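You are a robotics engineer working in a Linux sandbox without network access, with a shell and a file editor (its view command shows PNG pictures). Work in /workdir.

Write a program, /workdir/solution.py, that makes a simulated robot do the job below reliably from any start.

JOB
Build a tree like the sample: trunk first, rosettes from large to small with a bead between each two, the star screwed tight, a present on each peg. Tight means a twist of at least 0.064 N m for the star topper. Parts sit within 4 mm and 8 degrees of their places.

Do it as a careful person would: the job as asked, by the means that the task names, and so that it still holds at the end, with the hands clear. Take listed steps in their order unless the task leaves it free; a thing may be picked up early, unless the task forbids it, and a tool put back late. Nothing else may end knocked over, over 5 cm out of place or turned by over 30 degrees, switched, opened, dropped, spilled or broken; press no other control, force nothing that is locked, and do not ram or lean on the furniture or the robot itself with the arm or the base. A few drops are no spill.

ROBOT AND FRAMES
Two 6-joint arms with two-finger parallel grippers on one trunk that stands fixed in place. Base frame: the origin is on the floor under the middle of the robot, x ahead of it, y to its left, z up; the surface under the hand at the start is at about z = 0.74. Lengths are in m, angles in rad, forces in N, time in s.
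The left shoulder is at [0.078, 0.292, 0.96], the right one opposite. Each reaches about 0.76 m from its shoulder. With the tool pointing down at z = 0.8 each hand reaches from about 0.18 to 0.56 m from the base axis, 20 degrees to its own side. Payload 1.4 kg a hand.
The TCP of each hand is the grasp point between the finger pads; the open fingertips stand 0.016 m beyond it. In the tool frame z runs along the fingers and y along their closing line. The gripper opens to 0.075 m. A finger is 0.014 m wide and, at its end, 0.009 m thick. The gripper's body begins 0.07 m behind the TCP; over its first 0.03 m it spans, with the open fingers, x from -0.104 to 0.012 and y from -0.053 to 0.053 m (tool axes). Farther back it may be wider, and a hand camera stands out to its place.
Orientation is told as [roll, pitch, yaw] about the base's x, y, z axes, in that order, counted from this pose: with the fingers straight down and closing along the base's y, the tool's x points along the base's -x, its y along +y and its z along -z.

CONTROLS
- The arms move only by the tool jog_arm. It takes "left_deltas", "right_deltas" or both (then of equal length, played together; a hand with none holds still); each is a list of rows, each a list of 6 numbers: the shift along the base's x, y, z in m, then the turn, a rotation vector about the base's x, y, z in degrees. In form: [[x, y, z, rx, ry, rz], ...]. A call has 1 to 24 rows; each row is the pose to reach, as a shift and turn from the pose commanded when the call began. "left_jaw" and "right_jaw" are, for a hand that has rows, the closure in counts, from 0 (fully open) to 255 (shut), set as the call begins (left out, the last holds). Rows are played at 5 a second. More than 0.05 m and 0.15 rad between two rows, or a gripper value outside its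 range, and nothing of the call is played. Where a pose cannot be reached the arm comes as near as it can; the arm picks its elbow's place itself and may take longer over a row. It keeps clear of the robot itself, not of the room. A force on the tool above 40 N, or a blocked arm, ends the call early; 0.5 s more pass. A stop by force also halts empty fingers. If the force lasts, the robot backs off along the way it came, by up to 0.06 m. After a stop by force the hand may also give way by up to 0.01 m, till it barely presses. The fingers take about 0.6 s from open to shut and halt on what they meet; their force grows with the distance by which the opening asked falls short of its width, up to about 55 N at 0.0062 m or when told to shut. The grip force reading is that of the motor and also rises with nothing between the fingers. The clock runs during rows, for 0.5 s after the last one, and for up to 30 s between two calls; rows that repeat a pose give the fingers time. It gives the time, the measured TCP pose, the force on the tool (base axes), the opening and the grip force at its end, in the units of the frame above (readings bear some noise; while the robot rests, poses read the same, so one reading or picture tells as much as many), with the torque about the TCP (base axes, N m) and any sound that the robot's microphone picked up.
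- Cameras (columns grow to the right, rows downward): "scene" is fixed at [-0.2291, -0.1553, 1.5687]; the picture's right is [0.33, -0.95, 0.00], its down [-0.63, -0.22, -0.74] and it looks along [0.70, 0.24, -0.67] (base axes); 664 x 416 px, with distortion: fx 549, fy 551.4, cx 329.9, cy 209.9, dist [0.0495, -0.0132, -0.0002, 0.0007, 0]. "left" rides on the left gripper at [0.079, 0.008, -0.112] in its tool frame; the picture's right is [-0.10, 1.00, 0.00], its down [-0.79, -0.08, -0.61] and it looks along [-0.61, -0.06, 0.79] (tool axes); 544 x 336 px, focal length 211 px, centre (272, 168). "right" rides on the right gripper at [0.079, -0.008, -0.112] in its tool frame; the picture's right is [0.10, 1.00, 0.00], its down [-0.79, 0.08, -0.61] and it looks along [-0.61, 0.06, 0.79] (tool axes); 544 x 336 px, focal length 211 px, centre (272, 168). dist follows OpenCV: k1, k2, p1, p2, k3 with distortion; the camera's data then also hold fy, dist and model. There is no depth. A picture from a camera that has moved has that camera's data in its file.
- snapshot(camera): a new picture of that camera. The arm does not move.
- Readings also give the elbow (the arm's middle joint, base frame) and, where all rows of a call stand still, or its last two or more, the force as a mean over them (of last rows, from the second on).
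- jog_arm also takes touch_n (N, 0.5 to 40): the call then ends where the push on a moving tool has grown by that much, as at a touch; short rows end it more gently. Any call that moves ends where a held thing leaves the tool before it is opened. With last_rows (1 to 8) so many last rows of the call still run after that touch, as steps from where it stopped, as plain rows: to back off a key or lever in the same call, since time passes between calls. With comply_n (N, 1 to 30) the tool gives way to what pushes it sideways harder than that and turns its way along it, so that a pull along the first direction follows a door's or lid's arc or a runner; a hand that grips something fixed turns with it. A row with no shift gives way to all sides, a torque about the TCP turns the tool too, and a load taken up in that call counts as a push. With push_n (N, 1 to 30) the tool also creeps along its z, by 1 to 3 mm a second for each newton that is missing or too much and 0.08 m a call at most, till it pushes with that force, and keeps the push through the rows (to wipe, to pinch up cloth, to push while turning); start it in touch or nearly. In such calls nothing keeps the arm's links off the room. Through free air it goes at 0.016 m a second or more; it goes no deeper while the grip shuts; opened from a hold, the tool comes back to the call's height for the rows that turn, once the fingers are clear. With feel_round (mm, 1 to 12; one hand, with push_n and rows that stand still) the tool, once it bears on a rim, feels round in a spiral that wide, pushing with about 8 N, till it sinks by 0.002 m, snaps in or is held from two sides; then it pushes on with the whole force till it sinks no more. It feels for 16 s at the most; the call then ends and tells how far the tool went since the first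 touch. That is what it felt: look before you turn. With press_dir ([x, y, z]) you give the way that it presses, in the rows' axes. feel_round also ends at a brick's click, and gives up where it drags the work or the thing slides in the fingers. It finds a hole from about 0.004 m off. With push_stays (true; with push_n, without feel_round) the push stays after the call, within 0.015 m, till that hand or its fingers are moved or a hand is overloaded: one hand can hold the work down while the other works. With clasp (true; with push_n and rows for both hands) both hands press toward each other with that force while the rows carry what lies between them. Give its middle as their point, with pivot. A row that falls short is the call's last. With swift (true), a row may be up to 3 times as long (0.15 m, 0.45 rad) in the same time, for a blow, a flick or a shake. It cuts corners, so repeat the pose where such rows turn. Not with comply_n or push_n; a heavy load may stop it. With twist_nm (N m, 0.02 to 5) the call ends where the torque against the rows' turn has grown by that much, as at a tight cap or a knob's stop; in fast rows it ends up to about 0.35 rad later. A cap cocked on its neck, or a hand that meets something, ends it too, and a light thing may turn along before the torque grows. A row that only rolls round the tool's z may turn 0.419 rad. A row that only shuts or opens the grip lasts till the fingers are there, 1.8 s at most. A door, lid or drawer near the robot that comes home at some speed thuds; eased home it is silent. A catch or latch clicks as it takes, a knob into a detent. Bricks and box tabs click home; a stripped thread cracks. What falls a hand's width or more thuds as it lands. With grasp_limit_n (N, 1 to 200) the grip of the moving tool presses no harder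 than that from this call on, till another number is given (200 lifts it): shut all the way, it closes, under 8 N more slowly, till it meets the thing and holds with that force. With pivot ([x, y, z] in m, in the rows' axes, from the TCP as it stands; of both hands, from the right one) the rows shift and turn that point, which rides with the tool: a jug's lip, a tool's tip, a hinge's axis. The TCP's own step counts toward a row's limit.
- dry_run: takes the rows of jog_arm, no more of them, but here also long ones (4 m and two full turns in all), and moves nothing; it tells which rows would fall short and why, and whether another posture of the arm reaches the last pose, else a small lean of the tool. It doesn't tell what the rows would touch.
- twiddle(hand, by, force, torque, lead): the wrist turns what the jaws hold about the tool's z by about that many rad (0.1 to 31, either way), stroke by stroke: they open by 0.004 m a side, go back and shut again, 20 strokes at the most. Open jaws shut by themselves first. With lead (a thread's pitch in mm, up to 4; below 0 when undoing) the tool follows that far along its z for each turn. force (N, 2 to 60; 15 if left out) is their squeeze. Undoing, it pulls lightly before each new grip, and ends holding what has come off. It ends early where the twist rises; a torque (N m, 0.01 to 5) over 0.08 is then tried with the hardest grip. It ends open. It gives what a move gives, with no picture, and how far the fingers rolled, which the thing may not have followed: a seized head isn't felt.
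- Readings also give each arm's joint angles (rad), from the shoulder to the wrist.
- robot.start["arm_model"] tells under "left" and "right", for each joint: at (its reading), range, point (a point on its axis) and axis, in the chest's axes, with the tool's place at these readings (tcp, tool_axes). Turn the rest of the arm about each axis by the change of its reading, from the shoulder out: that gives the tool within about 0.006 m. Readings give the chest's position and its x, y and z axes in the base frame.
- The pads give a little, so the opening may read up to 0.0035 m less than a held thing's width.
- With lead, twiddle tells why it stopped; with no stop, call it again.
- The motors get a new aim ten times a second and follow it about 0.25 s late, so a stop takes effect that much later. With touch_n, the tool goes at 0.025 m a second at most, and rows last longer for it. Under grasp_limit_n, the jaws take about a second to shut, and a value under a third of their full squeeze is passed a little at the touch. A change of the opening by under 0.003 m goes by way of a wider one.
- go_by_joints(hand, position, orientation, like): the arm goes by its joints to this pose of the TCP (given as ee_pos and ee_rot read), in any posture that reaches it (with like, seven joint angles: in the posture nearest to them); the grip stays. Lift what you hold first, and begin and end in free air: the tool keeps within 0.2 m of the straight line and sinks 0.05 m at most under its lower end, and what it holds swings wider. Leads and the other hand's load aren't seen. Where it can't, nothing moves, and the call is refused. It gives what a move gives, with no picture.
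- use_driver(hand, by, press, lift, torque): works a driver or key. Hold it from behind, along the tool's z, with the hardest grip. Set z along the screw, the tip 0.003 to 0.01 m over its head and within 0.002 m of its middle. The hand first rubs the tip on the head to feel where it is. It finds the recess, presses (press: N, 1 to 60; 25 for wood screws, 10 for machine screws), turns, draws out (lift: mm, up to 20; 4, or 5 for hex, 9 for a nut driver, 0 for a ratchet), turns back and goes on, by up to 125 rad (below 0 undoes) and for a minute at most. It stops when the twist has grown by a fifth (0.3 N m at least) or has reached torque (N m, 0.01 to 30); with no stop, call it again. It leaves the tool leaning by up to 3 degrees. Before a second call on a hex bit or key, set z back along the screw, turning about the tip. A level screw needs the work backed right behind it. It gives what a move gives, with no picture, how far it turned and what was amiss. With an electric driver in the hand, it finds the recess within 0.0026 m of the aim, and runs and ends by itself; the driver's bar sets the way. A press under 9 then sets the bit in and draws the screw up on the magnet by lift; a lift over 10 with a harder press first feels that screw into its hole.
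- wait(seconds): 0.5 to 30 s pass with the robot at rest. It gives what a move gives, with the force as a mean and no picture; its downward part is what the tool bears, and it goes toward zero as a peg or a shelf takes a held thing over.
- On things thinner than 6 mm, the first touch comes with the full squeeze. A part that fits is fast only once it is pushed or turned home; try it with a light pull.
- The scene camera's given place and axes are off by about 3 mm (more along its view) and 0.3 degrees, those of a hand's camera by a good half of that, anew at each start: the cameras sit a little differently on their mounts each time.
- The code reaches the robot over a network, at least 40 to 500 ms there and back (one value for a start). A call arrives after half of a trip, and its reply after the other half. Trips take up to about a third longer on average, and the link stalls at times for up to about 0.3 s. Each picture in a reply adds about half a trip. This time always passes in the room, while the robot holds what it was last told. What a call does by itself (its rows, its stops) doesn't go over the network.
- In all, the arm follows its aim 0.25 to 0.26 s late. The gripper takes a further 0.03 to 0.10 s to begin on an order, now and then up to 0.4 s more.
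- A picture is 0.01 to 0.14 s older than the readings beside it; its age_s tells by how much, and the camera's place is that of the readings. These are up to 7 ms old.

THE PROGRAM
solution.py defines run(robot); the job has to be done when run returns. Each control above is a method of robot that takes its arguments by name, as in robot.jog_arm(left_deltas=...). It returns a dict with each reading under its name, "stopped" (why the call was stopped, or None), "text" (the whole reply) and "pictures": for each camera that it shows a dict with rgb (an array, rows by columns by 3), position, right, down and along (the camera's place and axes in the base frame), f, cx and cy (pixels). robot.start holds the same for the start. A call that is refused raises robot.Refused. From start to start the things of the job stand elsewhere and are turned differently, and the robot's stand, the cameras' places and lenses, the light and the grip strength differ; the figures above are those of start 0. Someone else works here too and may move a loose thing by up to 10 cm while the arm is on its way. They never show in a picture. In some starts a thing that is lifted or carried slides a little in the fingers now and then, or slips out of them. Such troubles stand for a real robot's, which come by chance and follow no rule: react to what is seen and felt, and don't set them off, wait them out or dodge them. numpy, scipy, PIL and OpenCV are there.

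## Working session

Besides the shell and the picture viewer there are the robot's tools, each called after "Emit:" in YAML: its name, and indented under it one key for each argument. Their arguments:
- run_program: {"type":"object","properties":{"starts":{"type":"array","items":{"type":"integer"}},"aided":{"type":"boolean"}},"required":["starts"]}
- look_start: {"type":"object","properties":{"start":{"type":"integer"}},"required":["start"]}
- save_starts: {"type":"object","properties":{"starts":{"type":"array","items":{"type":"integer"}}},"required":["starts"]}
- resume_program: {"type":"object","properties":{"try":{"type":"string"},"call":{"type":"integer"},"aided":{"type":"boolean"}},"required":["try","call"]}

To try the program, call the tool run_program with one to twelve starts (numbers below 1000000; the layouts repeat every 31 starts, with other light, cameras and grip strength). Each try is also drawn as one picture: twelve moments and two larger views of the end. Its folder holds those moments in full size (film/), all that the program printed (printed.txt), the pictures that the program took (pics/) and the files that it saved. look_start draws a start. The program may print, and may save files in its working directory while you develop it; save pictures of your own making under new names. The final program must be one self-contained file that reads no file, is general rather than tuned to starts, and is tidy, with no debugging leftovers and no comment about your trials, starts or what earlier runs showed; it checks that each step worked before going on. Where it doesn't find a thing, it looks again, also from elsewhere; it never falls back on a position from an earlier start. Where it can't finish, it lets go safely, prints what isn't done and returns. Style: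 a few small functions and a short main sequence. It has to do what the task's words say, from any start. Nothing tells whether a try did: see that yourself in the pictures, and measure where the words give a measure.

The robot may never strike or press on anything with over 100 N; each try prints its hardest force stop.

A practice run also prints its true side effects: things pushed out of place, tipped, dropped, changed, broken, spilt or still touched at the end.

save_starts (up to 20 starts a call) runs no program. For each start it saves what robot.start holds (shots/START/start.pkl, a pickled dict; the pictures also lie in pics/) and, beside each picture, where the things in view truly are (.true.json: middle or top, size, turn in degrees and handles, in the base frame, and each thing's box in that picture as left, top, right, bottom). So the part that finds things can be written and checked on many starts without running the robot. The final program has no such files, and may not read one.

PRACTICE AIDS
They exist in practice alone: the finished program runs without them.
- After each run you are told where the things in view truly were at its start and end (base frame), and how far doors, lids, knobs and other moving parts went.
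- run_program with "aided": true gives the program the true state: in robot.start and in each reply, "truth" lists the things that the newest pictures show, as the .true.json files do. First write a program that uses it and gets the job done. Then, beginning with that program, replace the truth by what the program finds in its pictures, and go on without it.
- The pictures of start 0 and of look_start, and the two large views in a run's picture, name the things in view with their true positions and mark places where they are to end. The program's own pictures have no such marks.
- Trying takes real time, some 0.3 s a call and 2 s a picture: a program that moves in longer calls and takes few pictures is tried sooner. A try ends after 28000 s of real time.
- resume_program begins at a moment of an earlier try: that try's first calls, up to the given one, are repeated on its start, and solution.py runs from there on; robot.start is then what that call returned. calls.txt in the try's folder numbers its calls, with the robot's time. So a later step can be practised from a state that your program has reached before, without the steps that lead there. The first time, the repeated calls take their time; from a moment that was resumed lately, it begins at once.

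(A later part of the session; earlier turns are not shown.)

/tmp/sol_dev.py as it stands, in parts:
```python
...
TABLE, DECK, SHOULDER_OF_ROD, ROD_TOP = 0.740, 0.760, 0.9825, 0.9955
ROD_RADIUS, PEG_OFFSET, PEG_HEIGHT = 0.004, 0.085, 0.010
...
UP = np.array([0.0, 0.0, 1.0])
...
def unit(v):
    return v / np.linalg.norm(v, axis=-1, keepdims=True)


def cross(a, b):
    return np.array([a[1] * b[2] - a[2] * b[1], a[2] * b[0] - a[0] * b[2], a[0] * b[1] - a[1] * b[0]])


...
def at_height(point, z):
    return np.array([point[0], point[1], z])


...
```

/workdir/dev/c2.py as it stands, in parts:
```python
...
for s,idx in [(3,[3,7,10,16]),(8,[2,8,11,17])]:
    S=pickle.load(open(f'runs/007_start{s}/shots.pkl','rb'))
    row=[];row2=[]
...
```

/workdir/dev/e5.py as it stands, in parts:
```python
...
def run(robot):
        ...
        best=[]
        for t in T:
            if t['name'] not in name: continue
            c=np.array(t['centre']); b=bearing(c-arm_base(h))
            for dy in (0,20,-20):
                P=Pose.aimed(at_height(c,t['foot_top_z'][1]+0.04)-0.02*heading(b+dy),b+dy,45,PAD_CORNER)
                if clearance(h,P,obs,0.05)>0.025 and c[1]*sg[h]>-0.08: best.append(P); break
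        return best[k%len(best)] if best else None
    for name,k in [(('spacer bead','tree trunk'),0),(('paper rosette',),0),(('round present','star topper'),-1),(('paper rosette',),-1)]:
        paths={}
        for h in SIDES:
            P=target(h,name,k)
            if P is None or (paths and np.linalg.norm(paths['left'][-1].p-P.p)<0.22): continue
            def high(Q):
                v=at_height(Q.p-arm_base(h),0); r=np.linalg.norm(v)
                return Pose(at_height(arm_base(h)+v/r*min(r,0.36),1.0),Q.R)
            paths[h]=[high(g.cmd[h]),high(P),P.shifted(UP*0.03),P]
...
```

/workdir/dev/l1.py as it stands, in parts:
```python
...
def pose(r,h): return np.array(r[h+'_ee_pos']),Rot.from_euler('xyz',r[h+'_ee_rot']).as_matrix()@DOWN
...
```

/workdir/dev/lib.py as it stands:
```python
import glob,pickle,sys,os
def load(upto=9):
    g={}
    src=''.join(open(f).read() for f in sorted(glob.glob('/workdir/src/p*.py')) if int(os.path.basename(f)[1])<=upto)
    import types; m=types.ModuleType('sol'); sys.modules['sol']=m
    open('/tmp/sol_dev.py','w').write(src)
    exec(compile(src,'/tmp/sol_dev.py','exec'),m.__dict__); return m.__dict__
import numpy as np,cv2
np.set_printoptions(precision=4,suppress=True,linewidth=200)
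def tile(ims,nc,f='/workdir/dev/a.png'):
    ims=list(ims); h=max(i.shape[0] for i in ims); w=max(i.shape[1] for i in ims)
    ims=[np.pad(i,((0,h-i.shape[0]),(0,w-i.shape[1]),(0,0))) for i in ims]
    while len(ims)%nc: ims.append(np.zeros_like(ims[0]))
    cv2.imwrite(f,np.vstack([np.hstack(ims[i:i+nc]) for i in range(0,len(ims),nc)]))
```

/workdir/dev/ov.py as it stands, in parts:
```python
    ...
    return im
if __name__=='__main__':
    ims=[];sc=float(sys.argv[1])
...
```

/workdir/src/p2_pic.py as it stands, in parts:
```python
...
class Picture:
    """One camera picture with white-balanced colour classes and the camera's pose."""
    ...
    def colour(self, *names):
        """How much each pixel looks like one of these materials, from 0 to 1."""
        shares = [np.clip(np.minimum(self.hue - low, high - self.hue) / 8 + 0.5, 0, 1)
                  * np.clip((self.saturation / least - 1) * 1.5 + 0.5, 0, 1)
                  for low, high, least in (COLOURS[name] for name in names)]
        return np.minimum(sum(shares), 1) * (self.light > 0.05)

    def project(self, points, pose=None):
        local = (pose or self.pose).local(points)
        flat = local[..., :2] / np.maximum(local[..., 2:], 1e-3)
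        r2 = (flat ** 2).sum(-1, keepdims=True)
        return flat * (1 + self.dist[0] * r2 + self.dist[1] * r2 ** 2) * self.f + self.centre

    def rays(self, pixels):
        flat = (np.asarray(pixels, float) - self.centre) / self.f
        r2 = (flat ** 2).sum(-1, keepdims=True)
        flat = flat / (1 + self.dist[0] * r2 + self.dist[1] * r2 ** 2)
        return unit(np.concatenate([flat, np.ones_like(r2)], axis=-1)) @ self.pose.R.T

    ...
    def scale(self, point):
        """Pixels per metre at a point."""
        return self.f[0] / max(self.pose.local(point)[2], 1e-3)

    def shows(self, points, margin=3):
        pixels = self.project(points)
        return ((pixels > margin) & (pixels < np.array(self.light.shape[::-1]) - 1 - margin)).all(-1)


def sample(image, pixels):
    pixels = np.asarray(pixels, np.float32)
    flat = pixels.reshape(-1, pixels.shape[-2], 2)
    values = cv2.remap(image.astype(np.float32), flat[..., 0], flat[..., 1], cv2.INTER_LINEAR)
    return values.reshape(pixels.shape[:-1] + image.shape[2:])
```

View /workdir/dev/a.png

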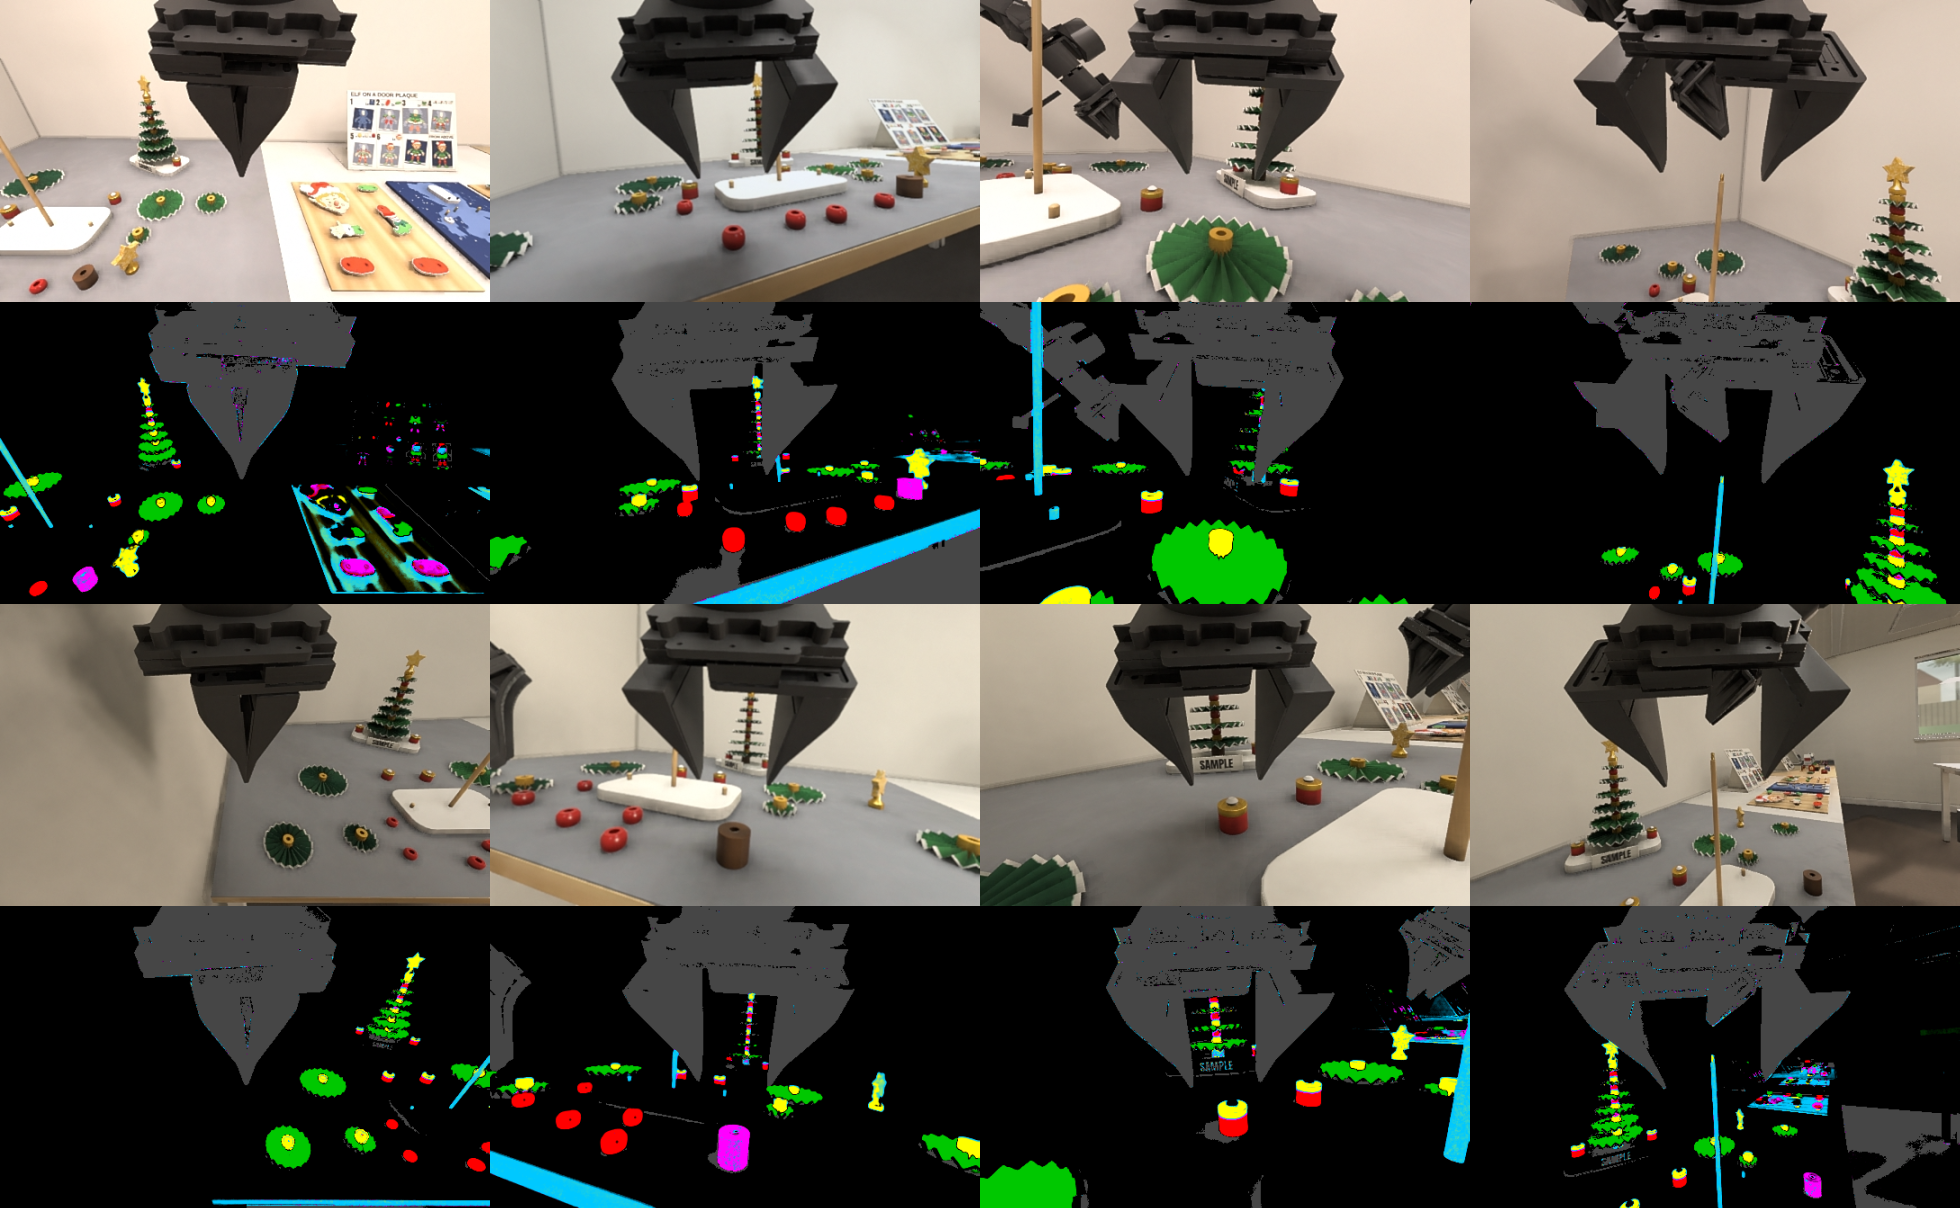

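```bash
cd /workdir; cat >> src/p2_pic.py <<'E'


@dataclass
class Shape:
    """A solid of revolution: its colours, its (radius, height) profile, and the heights where its outline shows."""
    colours: tuple
    profile: tuple
    shown: tuple = (-1.0, 1.0)

    @property
    def radius(self):
        return max(r for r, _ in self.profile)

    def rings(self, axis):
        a = unit(cross(axis, [0.6, 0.8, 0.0]) if abs(axis[2]) > 0.5 else cross(axis, UP))
        angles = np.linspace(0, 2 * np.pi, 40, endpoint=False)[:, None]
        circle = np.cos(angles) * a + np.sin(angles) * cross(axis, a)
        return np.vstack([r * circle + z * axis for r, z in self.profile])


SHAPES = {
    "trunk": Shape(("brown",), ((.015, 0), (.015, .028))),
    "bead": Shape(("red",), ((.0078, 0), (.0097, .002), (.0107, .005), (.011, .008),
                             (.0107, .011), (.0097, .014), (.0078, .016))),
    "rosette": Shape(("gold",), ((.011, .009), (.011, .019)), (.011, 1)),
    "present": Shape(("red", "brown", "gold"), ((.0135, 0), (.0135, .019), (.014, .0195), (.014, .026))),
    "star": Shape(("brass",), ((.012, 0), (.012, .0075)), (-1, .007)),
    "rod": Shape(("wood",), ((.004, 0), (.004, SHOULDER_OF_ROD - DECK))),
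    "peg": Shape(("wood",), ((.004, 0), (.004, PEG_HEIGHT))),
}


def outline(picture, shape, foot, axis, count=48):
    """Points on the silhouette as offsets from the foot, and their outward normals in the picture."""
    offsets = shape.rings(axis)
    hull = cv2.convexHull(picture.project(foot + offsets).astype(np.float32), returnPoints=False)[:, 0]
    offsets = offsets[np.r_[hull, hull[0]]]
    pixels = picture.project(foot + offsets)
    run = np.r_[0, np.cumsum(np.linalg.norm(np.diff(pixels, axis=0), axis=1))]
    marks = (np.arange(count) + 0.5) / count * run[-1]
    edges = np.diff(pixels, axis=0)[np.searchsorted(run, marks) - 1]
    offsets = np.column_stack([np.interp(marks, run, column) for column in offsets.T])
    keep = (offsets @ axis > shape.shown[0]) & (offsets @ axis < shape.shown[1]) & picture.shows(foot + offsets)
    return offsets[keep], unit(edges[keep, ::-1] * [1, -1])


def find_edges(picture, member, pixels, normals, reach):
    """Along each normal: how far off the material's edge lies, to a fraction of a pixel, and how clear it is."""
    steps = np.arange(-reach - 2, reach + 2.01, 0.5)
    values = sample(member, pixels[:, None] + steps[:, None] * normals[:, None])
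    windows = np.lib.stride_tricks.sliding_window_view(values, 9, axis=1)
    contrast = windows[..., :4].mean(2) - windows[..., 5:].mean(2)
    best = np.argmax(contrast - 0.02 * np.abs(steps[4:-4]), axis=1)
    offset, clear = steps[4:-4][best], contrast[np.arange(len(best)), best]
    fine = np.linspace(-2, 2, 17)
    for _ in range(2):
        line = pixels[:, None] + (offset[:, None] + fine)[..., None] * normals[:, None]
        colours = sample(picture.rgb, line)
        jump = colours[:, 0] - colours[:, -1]
        inside = ((colours - colours[:, -1:]) * jump[:, None]).sum(2) / ((jump ** 2).sum(1, keepdims=True) + 1)
        offset = offset + np.clip(4 * np.clip(inside, 0, 1).mean(1) - 2, -1, 1)
    return offset, np.clip(clear, 0, 1) * np.clip(np.linalg.norm(jump, axis=1) / 30, 0, 1), line[:, -1]


@dataclass
class Fit:
    foot: np.ndarray
    axis: np.ndarray
    support: float
    shifts: np.ndarray


def fit_shape(picture, shape, foot, axis=UP, depth=0.0, lean=0.0, reach=3.0, fingers=True):
    """Shifts the shape across the view, and along it or leaning by the given spreads, till its outline fits."""
    member = picture.colour(*shape.colours)
    view = unit(foot - picture.pose.p)
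    side = unit(cross(view, axis))
    moves = np.array([side, cross(side, view), view])
    spread = np.array([0.02, 0.02, depth + 1e-7, lean + 1e-7])
    state, support = np.zeros(4), 0.0
    for search in (reach, 2.0, 1.5):
        here, leaning = foot + state[:3] @ moves, unit(axis + state[3] * side)
        offsets, normals = outline(picture, shape, here, leaning)
        if len(offsets) < 6:
            return Fit(foot, axis, 0.0, state)
        pixels = picture.project(here + offsets)
        miss, clear, beyond = find_edges(picture, member, pixels, normals, search)
        if not fingers:
            clear = clear * (sample(picture.dark, beyond) < 0.3)
        nudges = [*moves, np.outer(offsets @ axis, side) - np.outer(offsets @ side, axis)]
        slopes = np.column_stack([((picture.project(here + offsets + 1e-4 * nudge) - pixels) * normals).sum(1) / 1e-4
                                  for nudge in nudges])
        step = np.zeros(4)
        for width in (search, 1.0, 0.5, 0.5):
            weights = clear ** 2 / (1 + ((miss - slopes @ step) / width) ** 2) ** 2 / 0.4 ** 2
            step = np.linalg.solve(slopes.T * weights @ slopes + np.diag(spread ** -2.0),
                                   slopes.T @ (weights * miss) - state / spread ** 2)
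        state = state + step
        support = np.mean((clear > 0.35) & (np.abs(miss - slopes @ step) < 0.9))
    return Fit(foot + state[:3] @ moves, unit(axis + state[3] * side), support, state)


def search_shape(picture, shape, foot, radius, axis=UP):
    """The place across the view, within a radius, where the picture holds most of a blob of this shape."""
    pixels = picture.project(foot + shape.rings(axis))
    reach = int(radius * picture.scale(foot)) + 1
    low = np.floor(pixels.min(0)).astype(int) - 4
    size = np.ceil(pixels.max(0)).astype(int) + 4 - low
    if size.max() > 400 or reach > 300:
        return foot
    body = np.zeros(size[::-1], np.uint8)
    cv2.fillConvexPoly(body, cv2.convexHull(np.round((pixels - low) * 8).astype(np.int32)), 1, shift=3)
    pattern = 1.6 * body - 0.6 * cv2.dilate(body, np.ones((7, 7), np.uint8))
    window = cv2.warpAffine(picture.colour(*shape.colours), np.float32([[1, 0, reach - low[0]], [0, 1, reach - low[1]]]),
                            tuple(size + 2 * reach))
    scores = cv2.matchTemplate(window.astype(np.float32), pattern.astype(np.float32), cv2.TM_CCORR) / body.sum()
    shifts = np.stack(np.meshgrid(*[np.arange(-reach, reach + 1)] * 2), axis=-1)
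    best = shifts.reshape(-1, 2)[np.argmax(scores - 0.15 * (shifts ** 2).sum(2) / reach ** 2)]
    return picture.pose.p + picture.rays(picture.project(foot) + best) * np.linalg.norm(foot - picture.pose.p)
E
cat > dev/c3.py <<'E'
from lib import *
globals().update(load(2))
K={'tree trunk':'trunk','spacer bead':'bead','paper rosette':'rosette','round present':'present','star topper':'star'}
def crop(p,shape,fit,sc=5,h=32):
    off,n=outline(p,shape,fit.foot,fit.axis); px=p.project(fit.foot+off); c=np.round(px.mean(0)).astype(int)
    im=np.pad(p.rgb[:,:,::-1].astype(np.uint8),((h,h),(h,h),(0,0)))[c[1]:c[1]+2*h,c[0]:c[0]+2*h]
    im=cv2.resize(im,None,fx=sc,fy=sc,interpolation=cv2.INTER_CUBIC)
    for u in (px-c+h+.5)*sc-.5: cv2.circle(im,tuple(np.round(u).astype(int).tolist()),1,(255,255,0),-1)
    im=im[::-1,::-1].copy(); cv2.putText(im,'%.2f'%fit.support,(3,15),0,.5,(255,0,255)); return im
if __name__=='__main__':
  ims=[]
  for s in [3,5,8]:
    S=pickle.load(open(f'runs/007_start{s}/shots.pkl','rb'))
    for sh in S[7:15]:
        p=Picture(sh['cam'],sh['pic']); tcp=np.array(sh['state'][sh['cam']+'_ee_pos'])
        t=min([t for t in sh['truth'] if t['name'] in K],key=lambda t:np.linalg.norm(tcp-t['centre']))
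        if np.linalg.norm(tcp-t['centre'])>.12: continue
        shape=SHAPES[K[t['name']]]; f=at_height(t['centre'],TABLE)
        f1=search_shape(p,shape,f,0.03); fit=fit_shape(p,shape,f1,depth=0.02)
        print(s,sh['cam'],t['name'],(fit.foot-f)*1000,fit.support); ims.append(crop(p,shape,fit))
  tile(ims,6)
E
python3 dev/c3.py
```

```text
(no output)
```

View /workdir/dev/a.png

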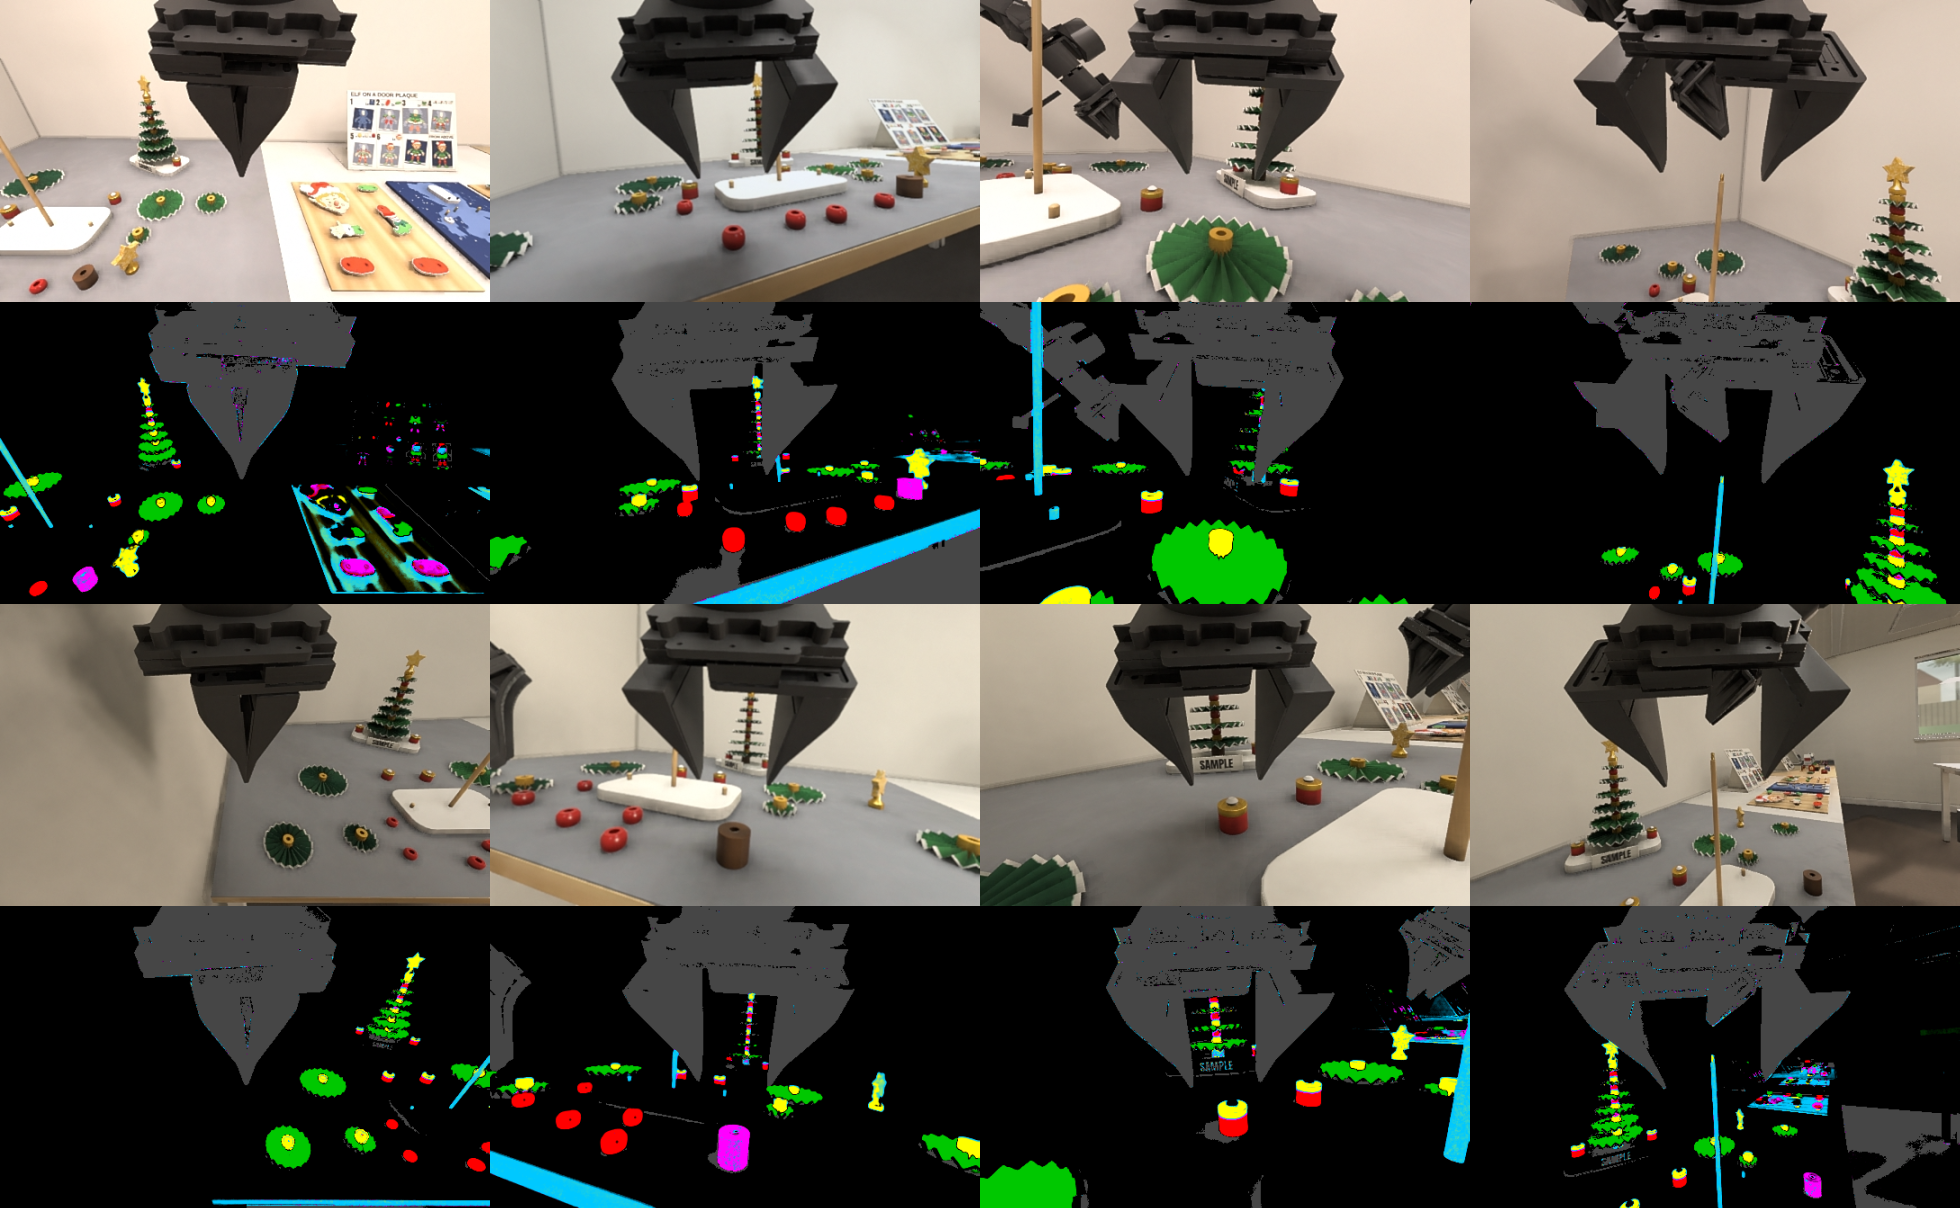

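```bash
cd /workdir; ls -la . src dev runs; cat src/p1_geom.py
```

```text
.:
total 48
drwxr-xr-x  8 agent agent 4096 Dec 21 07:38 .
drwxr-xr-x 22 root  root  4096 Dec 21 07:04 ..
drwxr-xr-x  2 agent agent 4096 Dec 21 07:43 dev
drwxr-xr-x  2 agent agent 4096 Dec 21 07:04 pics
drwxr-xr-x 10 agent agent 4096 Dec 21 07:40 runs
drwxr-xr-x 33 agent agent 4096 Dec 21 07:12 shots
-rw-r--r--  1 agent agent 9740 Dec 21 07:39 solution.py
drwxr-xr-x  2 agent agent 4096 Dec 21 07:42 src
drwxr-xr-x  3 agent agent 4096 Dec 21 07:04 start0

dev:
total 4960
drwxr-xr-x 2 agent agent    4096 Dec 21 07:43 .
drwxr-xr-x 8 agent agent    4096 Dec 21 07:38 ..
-rw-r--r-- 1 agent agent 1765400 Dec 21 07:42 a.png
-rw-r--r-- 1 agent agent    1905 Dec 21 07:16 base.py
-rw-r--r-- 1 agent agent    1192 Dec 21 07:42 c1.py
-rw-r--r-- 1 agent agent     675 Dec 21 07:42 c2.py
-rw-r--r-- 1 agent agent    1316 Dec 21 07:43 c3.py
-rw-r--r-- 1 agent agent    1183 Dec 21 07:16 e1.py
-rw-r--r-- 1 agent agent    1957 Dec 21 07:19 e2.py
-rw-r--r-- 1 agent agent    2069 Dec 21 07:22 e3.py
-rw-r--r-- 1 agent agent    1367 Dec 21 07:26 e4.py
-rw-r--r-- 1 agent agent    3851 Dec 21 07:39 e5.py
-rw-r--r-- 1 agent agent     648 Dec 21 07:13 k0.py
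-rw-r--r-- 1 agent agent     578 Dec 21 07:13 k1.py
-rw-r--r-- 1 agent agent    1318 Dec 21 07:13 kin.py
-rw-r--r-- 1 agent agent     582 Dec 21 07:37 l1.py
-rw-r--r-- 1 agent agent    1221 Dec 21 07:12 lay.py
-rw-r--r-- 1 agent agent     782 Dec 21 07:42 lib.py
-rw-r--r-- 1 agent agent 3215438 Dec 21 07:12 m.png
-rw-r--r-- 1 agent agent     411 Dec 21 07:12 mont.py
-rw-r--r-- 1 agent agent    1568 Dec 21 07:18 ov.py
-rw-r--r-- 1 agent agent     745 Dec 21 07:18 show.py
-rw-r--r-- 1 agent agent    1406 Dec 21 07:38 t1.py
-rw-r--r-- 1 agent agent     747 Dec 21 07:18 zoom.py

runs:
total 40
drwxr-xr-x 10 agent agent 4096 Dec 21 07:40 .
drwxr-xr-x  8 agent agent 4096 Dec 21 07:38 ..
drwxr-xr-x  4 agent agent 4096 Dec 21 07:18 003_start0
drwxr-xr-x  4 agent agent 4096 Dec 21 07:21 004_start0
drwxr-xr-x  4 agent agent 4096 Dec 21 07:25 005_start0
drwxr-xr-x  4 agent agent 4096 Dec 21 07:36 006_start0
drwxr-xr-x  4 agent agent 4096 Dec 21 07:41 007_start3
drwxr-xr-x  4 agent agent 4096 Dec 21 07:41 007_start5
drwxr-xr-x  4 agent agent 4096 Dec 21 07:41 007_start7
drwxr-xr-x  4 agent agent 4096 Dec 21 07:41 007_start8

src:
total 28
drwxr-xr-x 2 agent agent 4096 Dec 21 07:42 .
drwxr-xr-x 8 agent agent 4096 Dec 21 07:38 ..
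-rw-r--r-- 1 agent agent 5889 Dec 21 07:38 p1_geom.py
-rw-r--r-- 1 agent agent 9474 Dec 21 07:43 p2_pic.py
"""Builds the paper tree: trunk, rosettes and beads on the rod, the star on top, presents on the pegs."""
import itertools
from dataclasses import dataclass

import cv2
import numpy as np
from scipy.optimize import least_squares
from scipy.spatial.transform import Rotation

# The work, in metres. Heights of the stand count from the floor, those of parts from their foot.
TABLE, DECK, SHOULDER_OF_ROD, ROD_TOP = 0.740, 0.760, 0.9825, 0.9955
ROD_RADIUS, PEG_OFFSET, PEG_HEIGHT = 0.004, 0.085, 0.010
ROSETTE_RADII = (0.070, 0.061, 0.052, 0.043, 0.034, 0.026)

# The robot. Points on the hand are given in the tool's axes.
SIDES = ("left", "right")
UP = np.array([0.0, 0.0, 1.0])
TOOL_DOWN = np.diag([-1.0, 1.0, -1.0])
UPPER_ARM, FOREARM, FOREARM_BEND, WRIST_DROP = 0.264, 0.2522, 0.2402, 0.0740
WRIST = np.array([-0.044, 0.0, -0.166])
PAD_CORNER = np.array([0.007, 0.0, 0.016])
FULL_OPENING = 0.075


def unit(v):
    return v / np.linalg.norm(v, axis=-1, keepdims=True)


def cross(a, b):
    return np.array([a[1] * b[2] - a[2] * b[1], a[2] * b[0] - a[0] * b[2], a[0] * b[1] - a[1] * b[0]])


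def turn(vector):
    return cv2.Rodrigues(np.asarray(vector, float))[0]


def turn_vector(matrix):
    return Rotation.from_matrix(matrix).as_rotvec()


def heading(degrees):
    return np.array([np.cos(np.radians(degrees)), np.sin(np.radians(degrees)), 0.0])


def bearing(v):
    return np.degrees(np.arctan2(v[1], v[0]))


def wrap(angle, period=360.0):
    return (angle + period / 2) % period - period / 2


def at_height(point, z):
    return np.array([point[0], point[1], z])


@dataclass
class Pose:
    p: np.ndarray
    R: np.ndarray

    @staticmethod
    def aimed(point, yaw, tilt, local=np.zeros(3)):
        """Fingers heading `yaw` and raised by `tilt` from straight down, with tool point `local` at `point`."""
        R = turn(UP * np.radians(yaw)) @ turn([0, -np.radians(tilt), 0]) @ TOOL_DOWN
        return Pose(point - R @ local, R)

    @property
    def yaw(self):
        return bearing(self.R[:, 1]) - 90

    @property
    def tilt(self):
        return np.degrees(np.arctan2(-self.R[2, 0], -self.R[2, 2]))

    def world(self, local):
        return local @ self.R.T + self.p

    def local(self, world):
        return (world - self.p) @ self.R

    def shifted(self, shift):
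        return Pose(self.p + shift, self.R)

    def turned(self, vector, pivot):
        R = turn(vector)
        return Pose(pivot + R @ (self.p - pivot), R @ self.R)

    def carrying(self, other):
        return Pose(self.world(other.p), self.R @ other.R)

    def seen_from(self, other):
        return Pose(other.local(self.p), other.R.T @ self.R)

    def steps_to(self, goal, shift=0.045, angle=0.13):
        w = turn_vector(goal.R @ self.R.T)
        n = int(max(1, np.ceil(np.linalg.norm(goal.p - self.p) / shift), np.ceil(np.linalg.norm(w) / angle)))
        return [Pose(self.p + (goal.p - self.p) * k / n, turn(w * k / n) @ self.R) for k in range(1, n + 1)]


def arm_base(side):
    return np.array([0.06, 0.3 if side == "left" else -0.3, 0.96])


def posture(side, pose):
    """Points and axes of the six joints for a tool pose, and the room (m) left to the nearest limit."""
    base, wrist, along = arm_base(side), pose.world(WRIST), pose.R[:, 2]
    out = unit(at_height(wrist - base, 0))
    across = cross(UP, out)
    ahead = unit(cross(along, across))
    shoulder, bend = base + 0.02 * out, wrist + WRIST_DROP * cross(ahead, across)
    span = bend - shoulder
    length = np.linalg.norm(span)
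    opening = np.arccos(np.clip((UPPER_ARM ** 2 + length ** 2 - FOREARM ** 2) / (2 * UPPER_ARM * length), -1, 1))
    rise = np.arctan2(span[2], span @ out) + opening
    elbow = shoulder + UPPER_ARM * (np.cos(rise) * out + np.sin(rise) * UP)
    slope = np.arctan2((bend - elbow)[2], (bend - elbow) @ out) - FOREARM_BEND
    pitch = slope - np.arctan2(ahead[2], ahead @ out) + np.pi / 2
    roll = np.arctan2(-pose.R[:, 1] @ ahead, -pose.R[:, 0] @ ahead)
    angles = min(1.536 - abs(pitch), 1.536 - abs(np.arcsin(along @ across)), 2.059 - abs(roll), 3.0 - rise)
    room = min(UPPER_ARM + FOREARM - length, length - 0.10, 0.15 * angles, (wrist - base) @ out - 0.08)
    points = np.array([base, shoulder, elbow, bend, wrist, wrist])
    return points, np.array([UP, across, across, across, ahead, along]), room


def hand_spheres(opening):
    """Spheres (x, y, z, radius) that cover the fingers, the gripper's body and the camera."""
    finger = [(0, .004, .009, .007), (-.002, .007, -.008, .010), (-.008, .012, -.030, .016),
              (-.002, .020, -.056, .017), (-.035, .012, -.055, .018), (-.070, .012, -.072, .016)]
    fingers = [(x, s * (y + opening / 2), z, r) for x, y, z, r in finger for s in (-1, 1)]
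    body = [(x, y, -.085, .016) for x in (-.090, -.068, -.046, -.024, -.002) for y in (-.040, -.013, .013, .040)]
    motor = [(-.044, 0, z, .034) for z in (-.12, -.15, -.18)]
    camera = [(.084, 0, -.119, .021), (.050, 0, -.130, .012), (.020, 0, -.140, .012)]
    return np.array(fingers + body + motor + camera)


def clearance(side, pose, obstacles, opening, load=()):
    """Least gap between arm and obstacles (upright cylinders x, y, radius, top); below zero if out of reach."""
    joints, axes, room = posture(side, pose)
    if room < 0.002:
        return room - 0.1
    local = np.vstack([hand_spheres(opening), *load])
    forearm = np.linspace(joints[2], joints[3], 7)
    centres = np.vstack([pose.world(local[:, :3]), forearm, joints[4] + 0.055 * axes[4]])
    radii = np.r_[local[:, 3], np.full(8, 0.04)]
    sideways = np.linalg.norm(centres[:, None, :2] - obstacles[:, :2], axis=2) - obstacles[:, 2]
    above = centres[:, 2:] - obstacles[:, 3]
    gaps = np.hypot(np.maximum(sideways, 0), np.maximum(above, 0)) - radii[:, None]
    return min(gaps.min(), (centres[:, 2] - radii)[12:-8 - sum(map(len, load)) or None].min() - TABLE)
```

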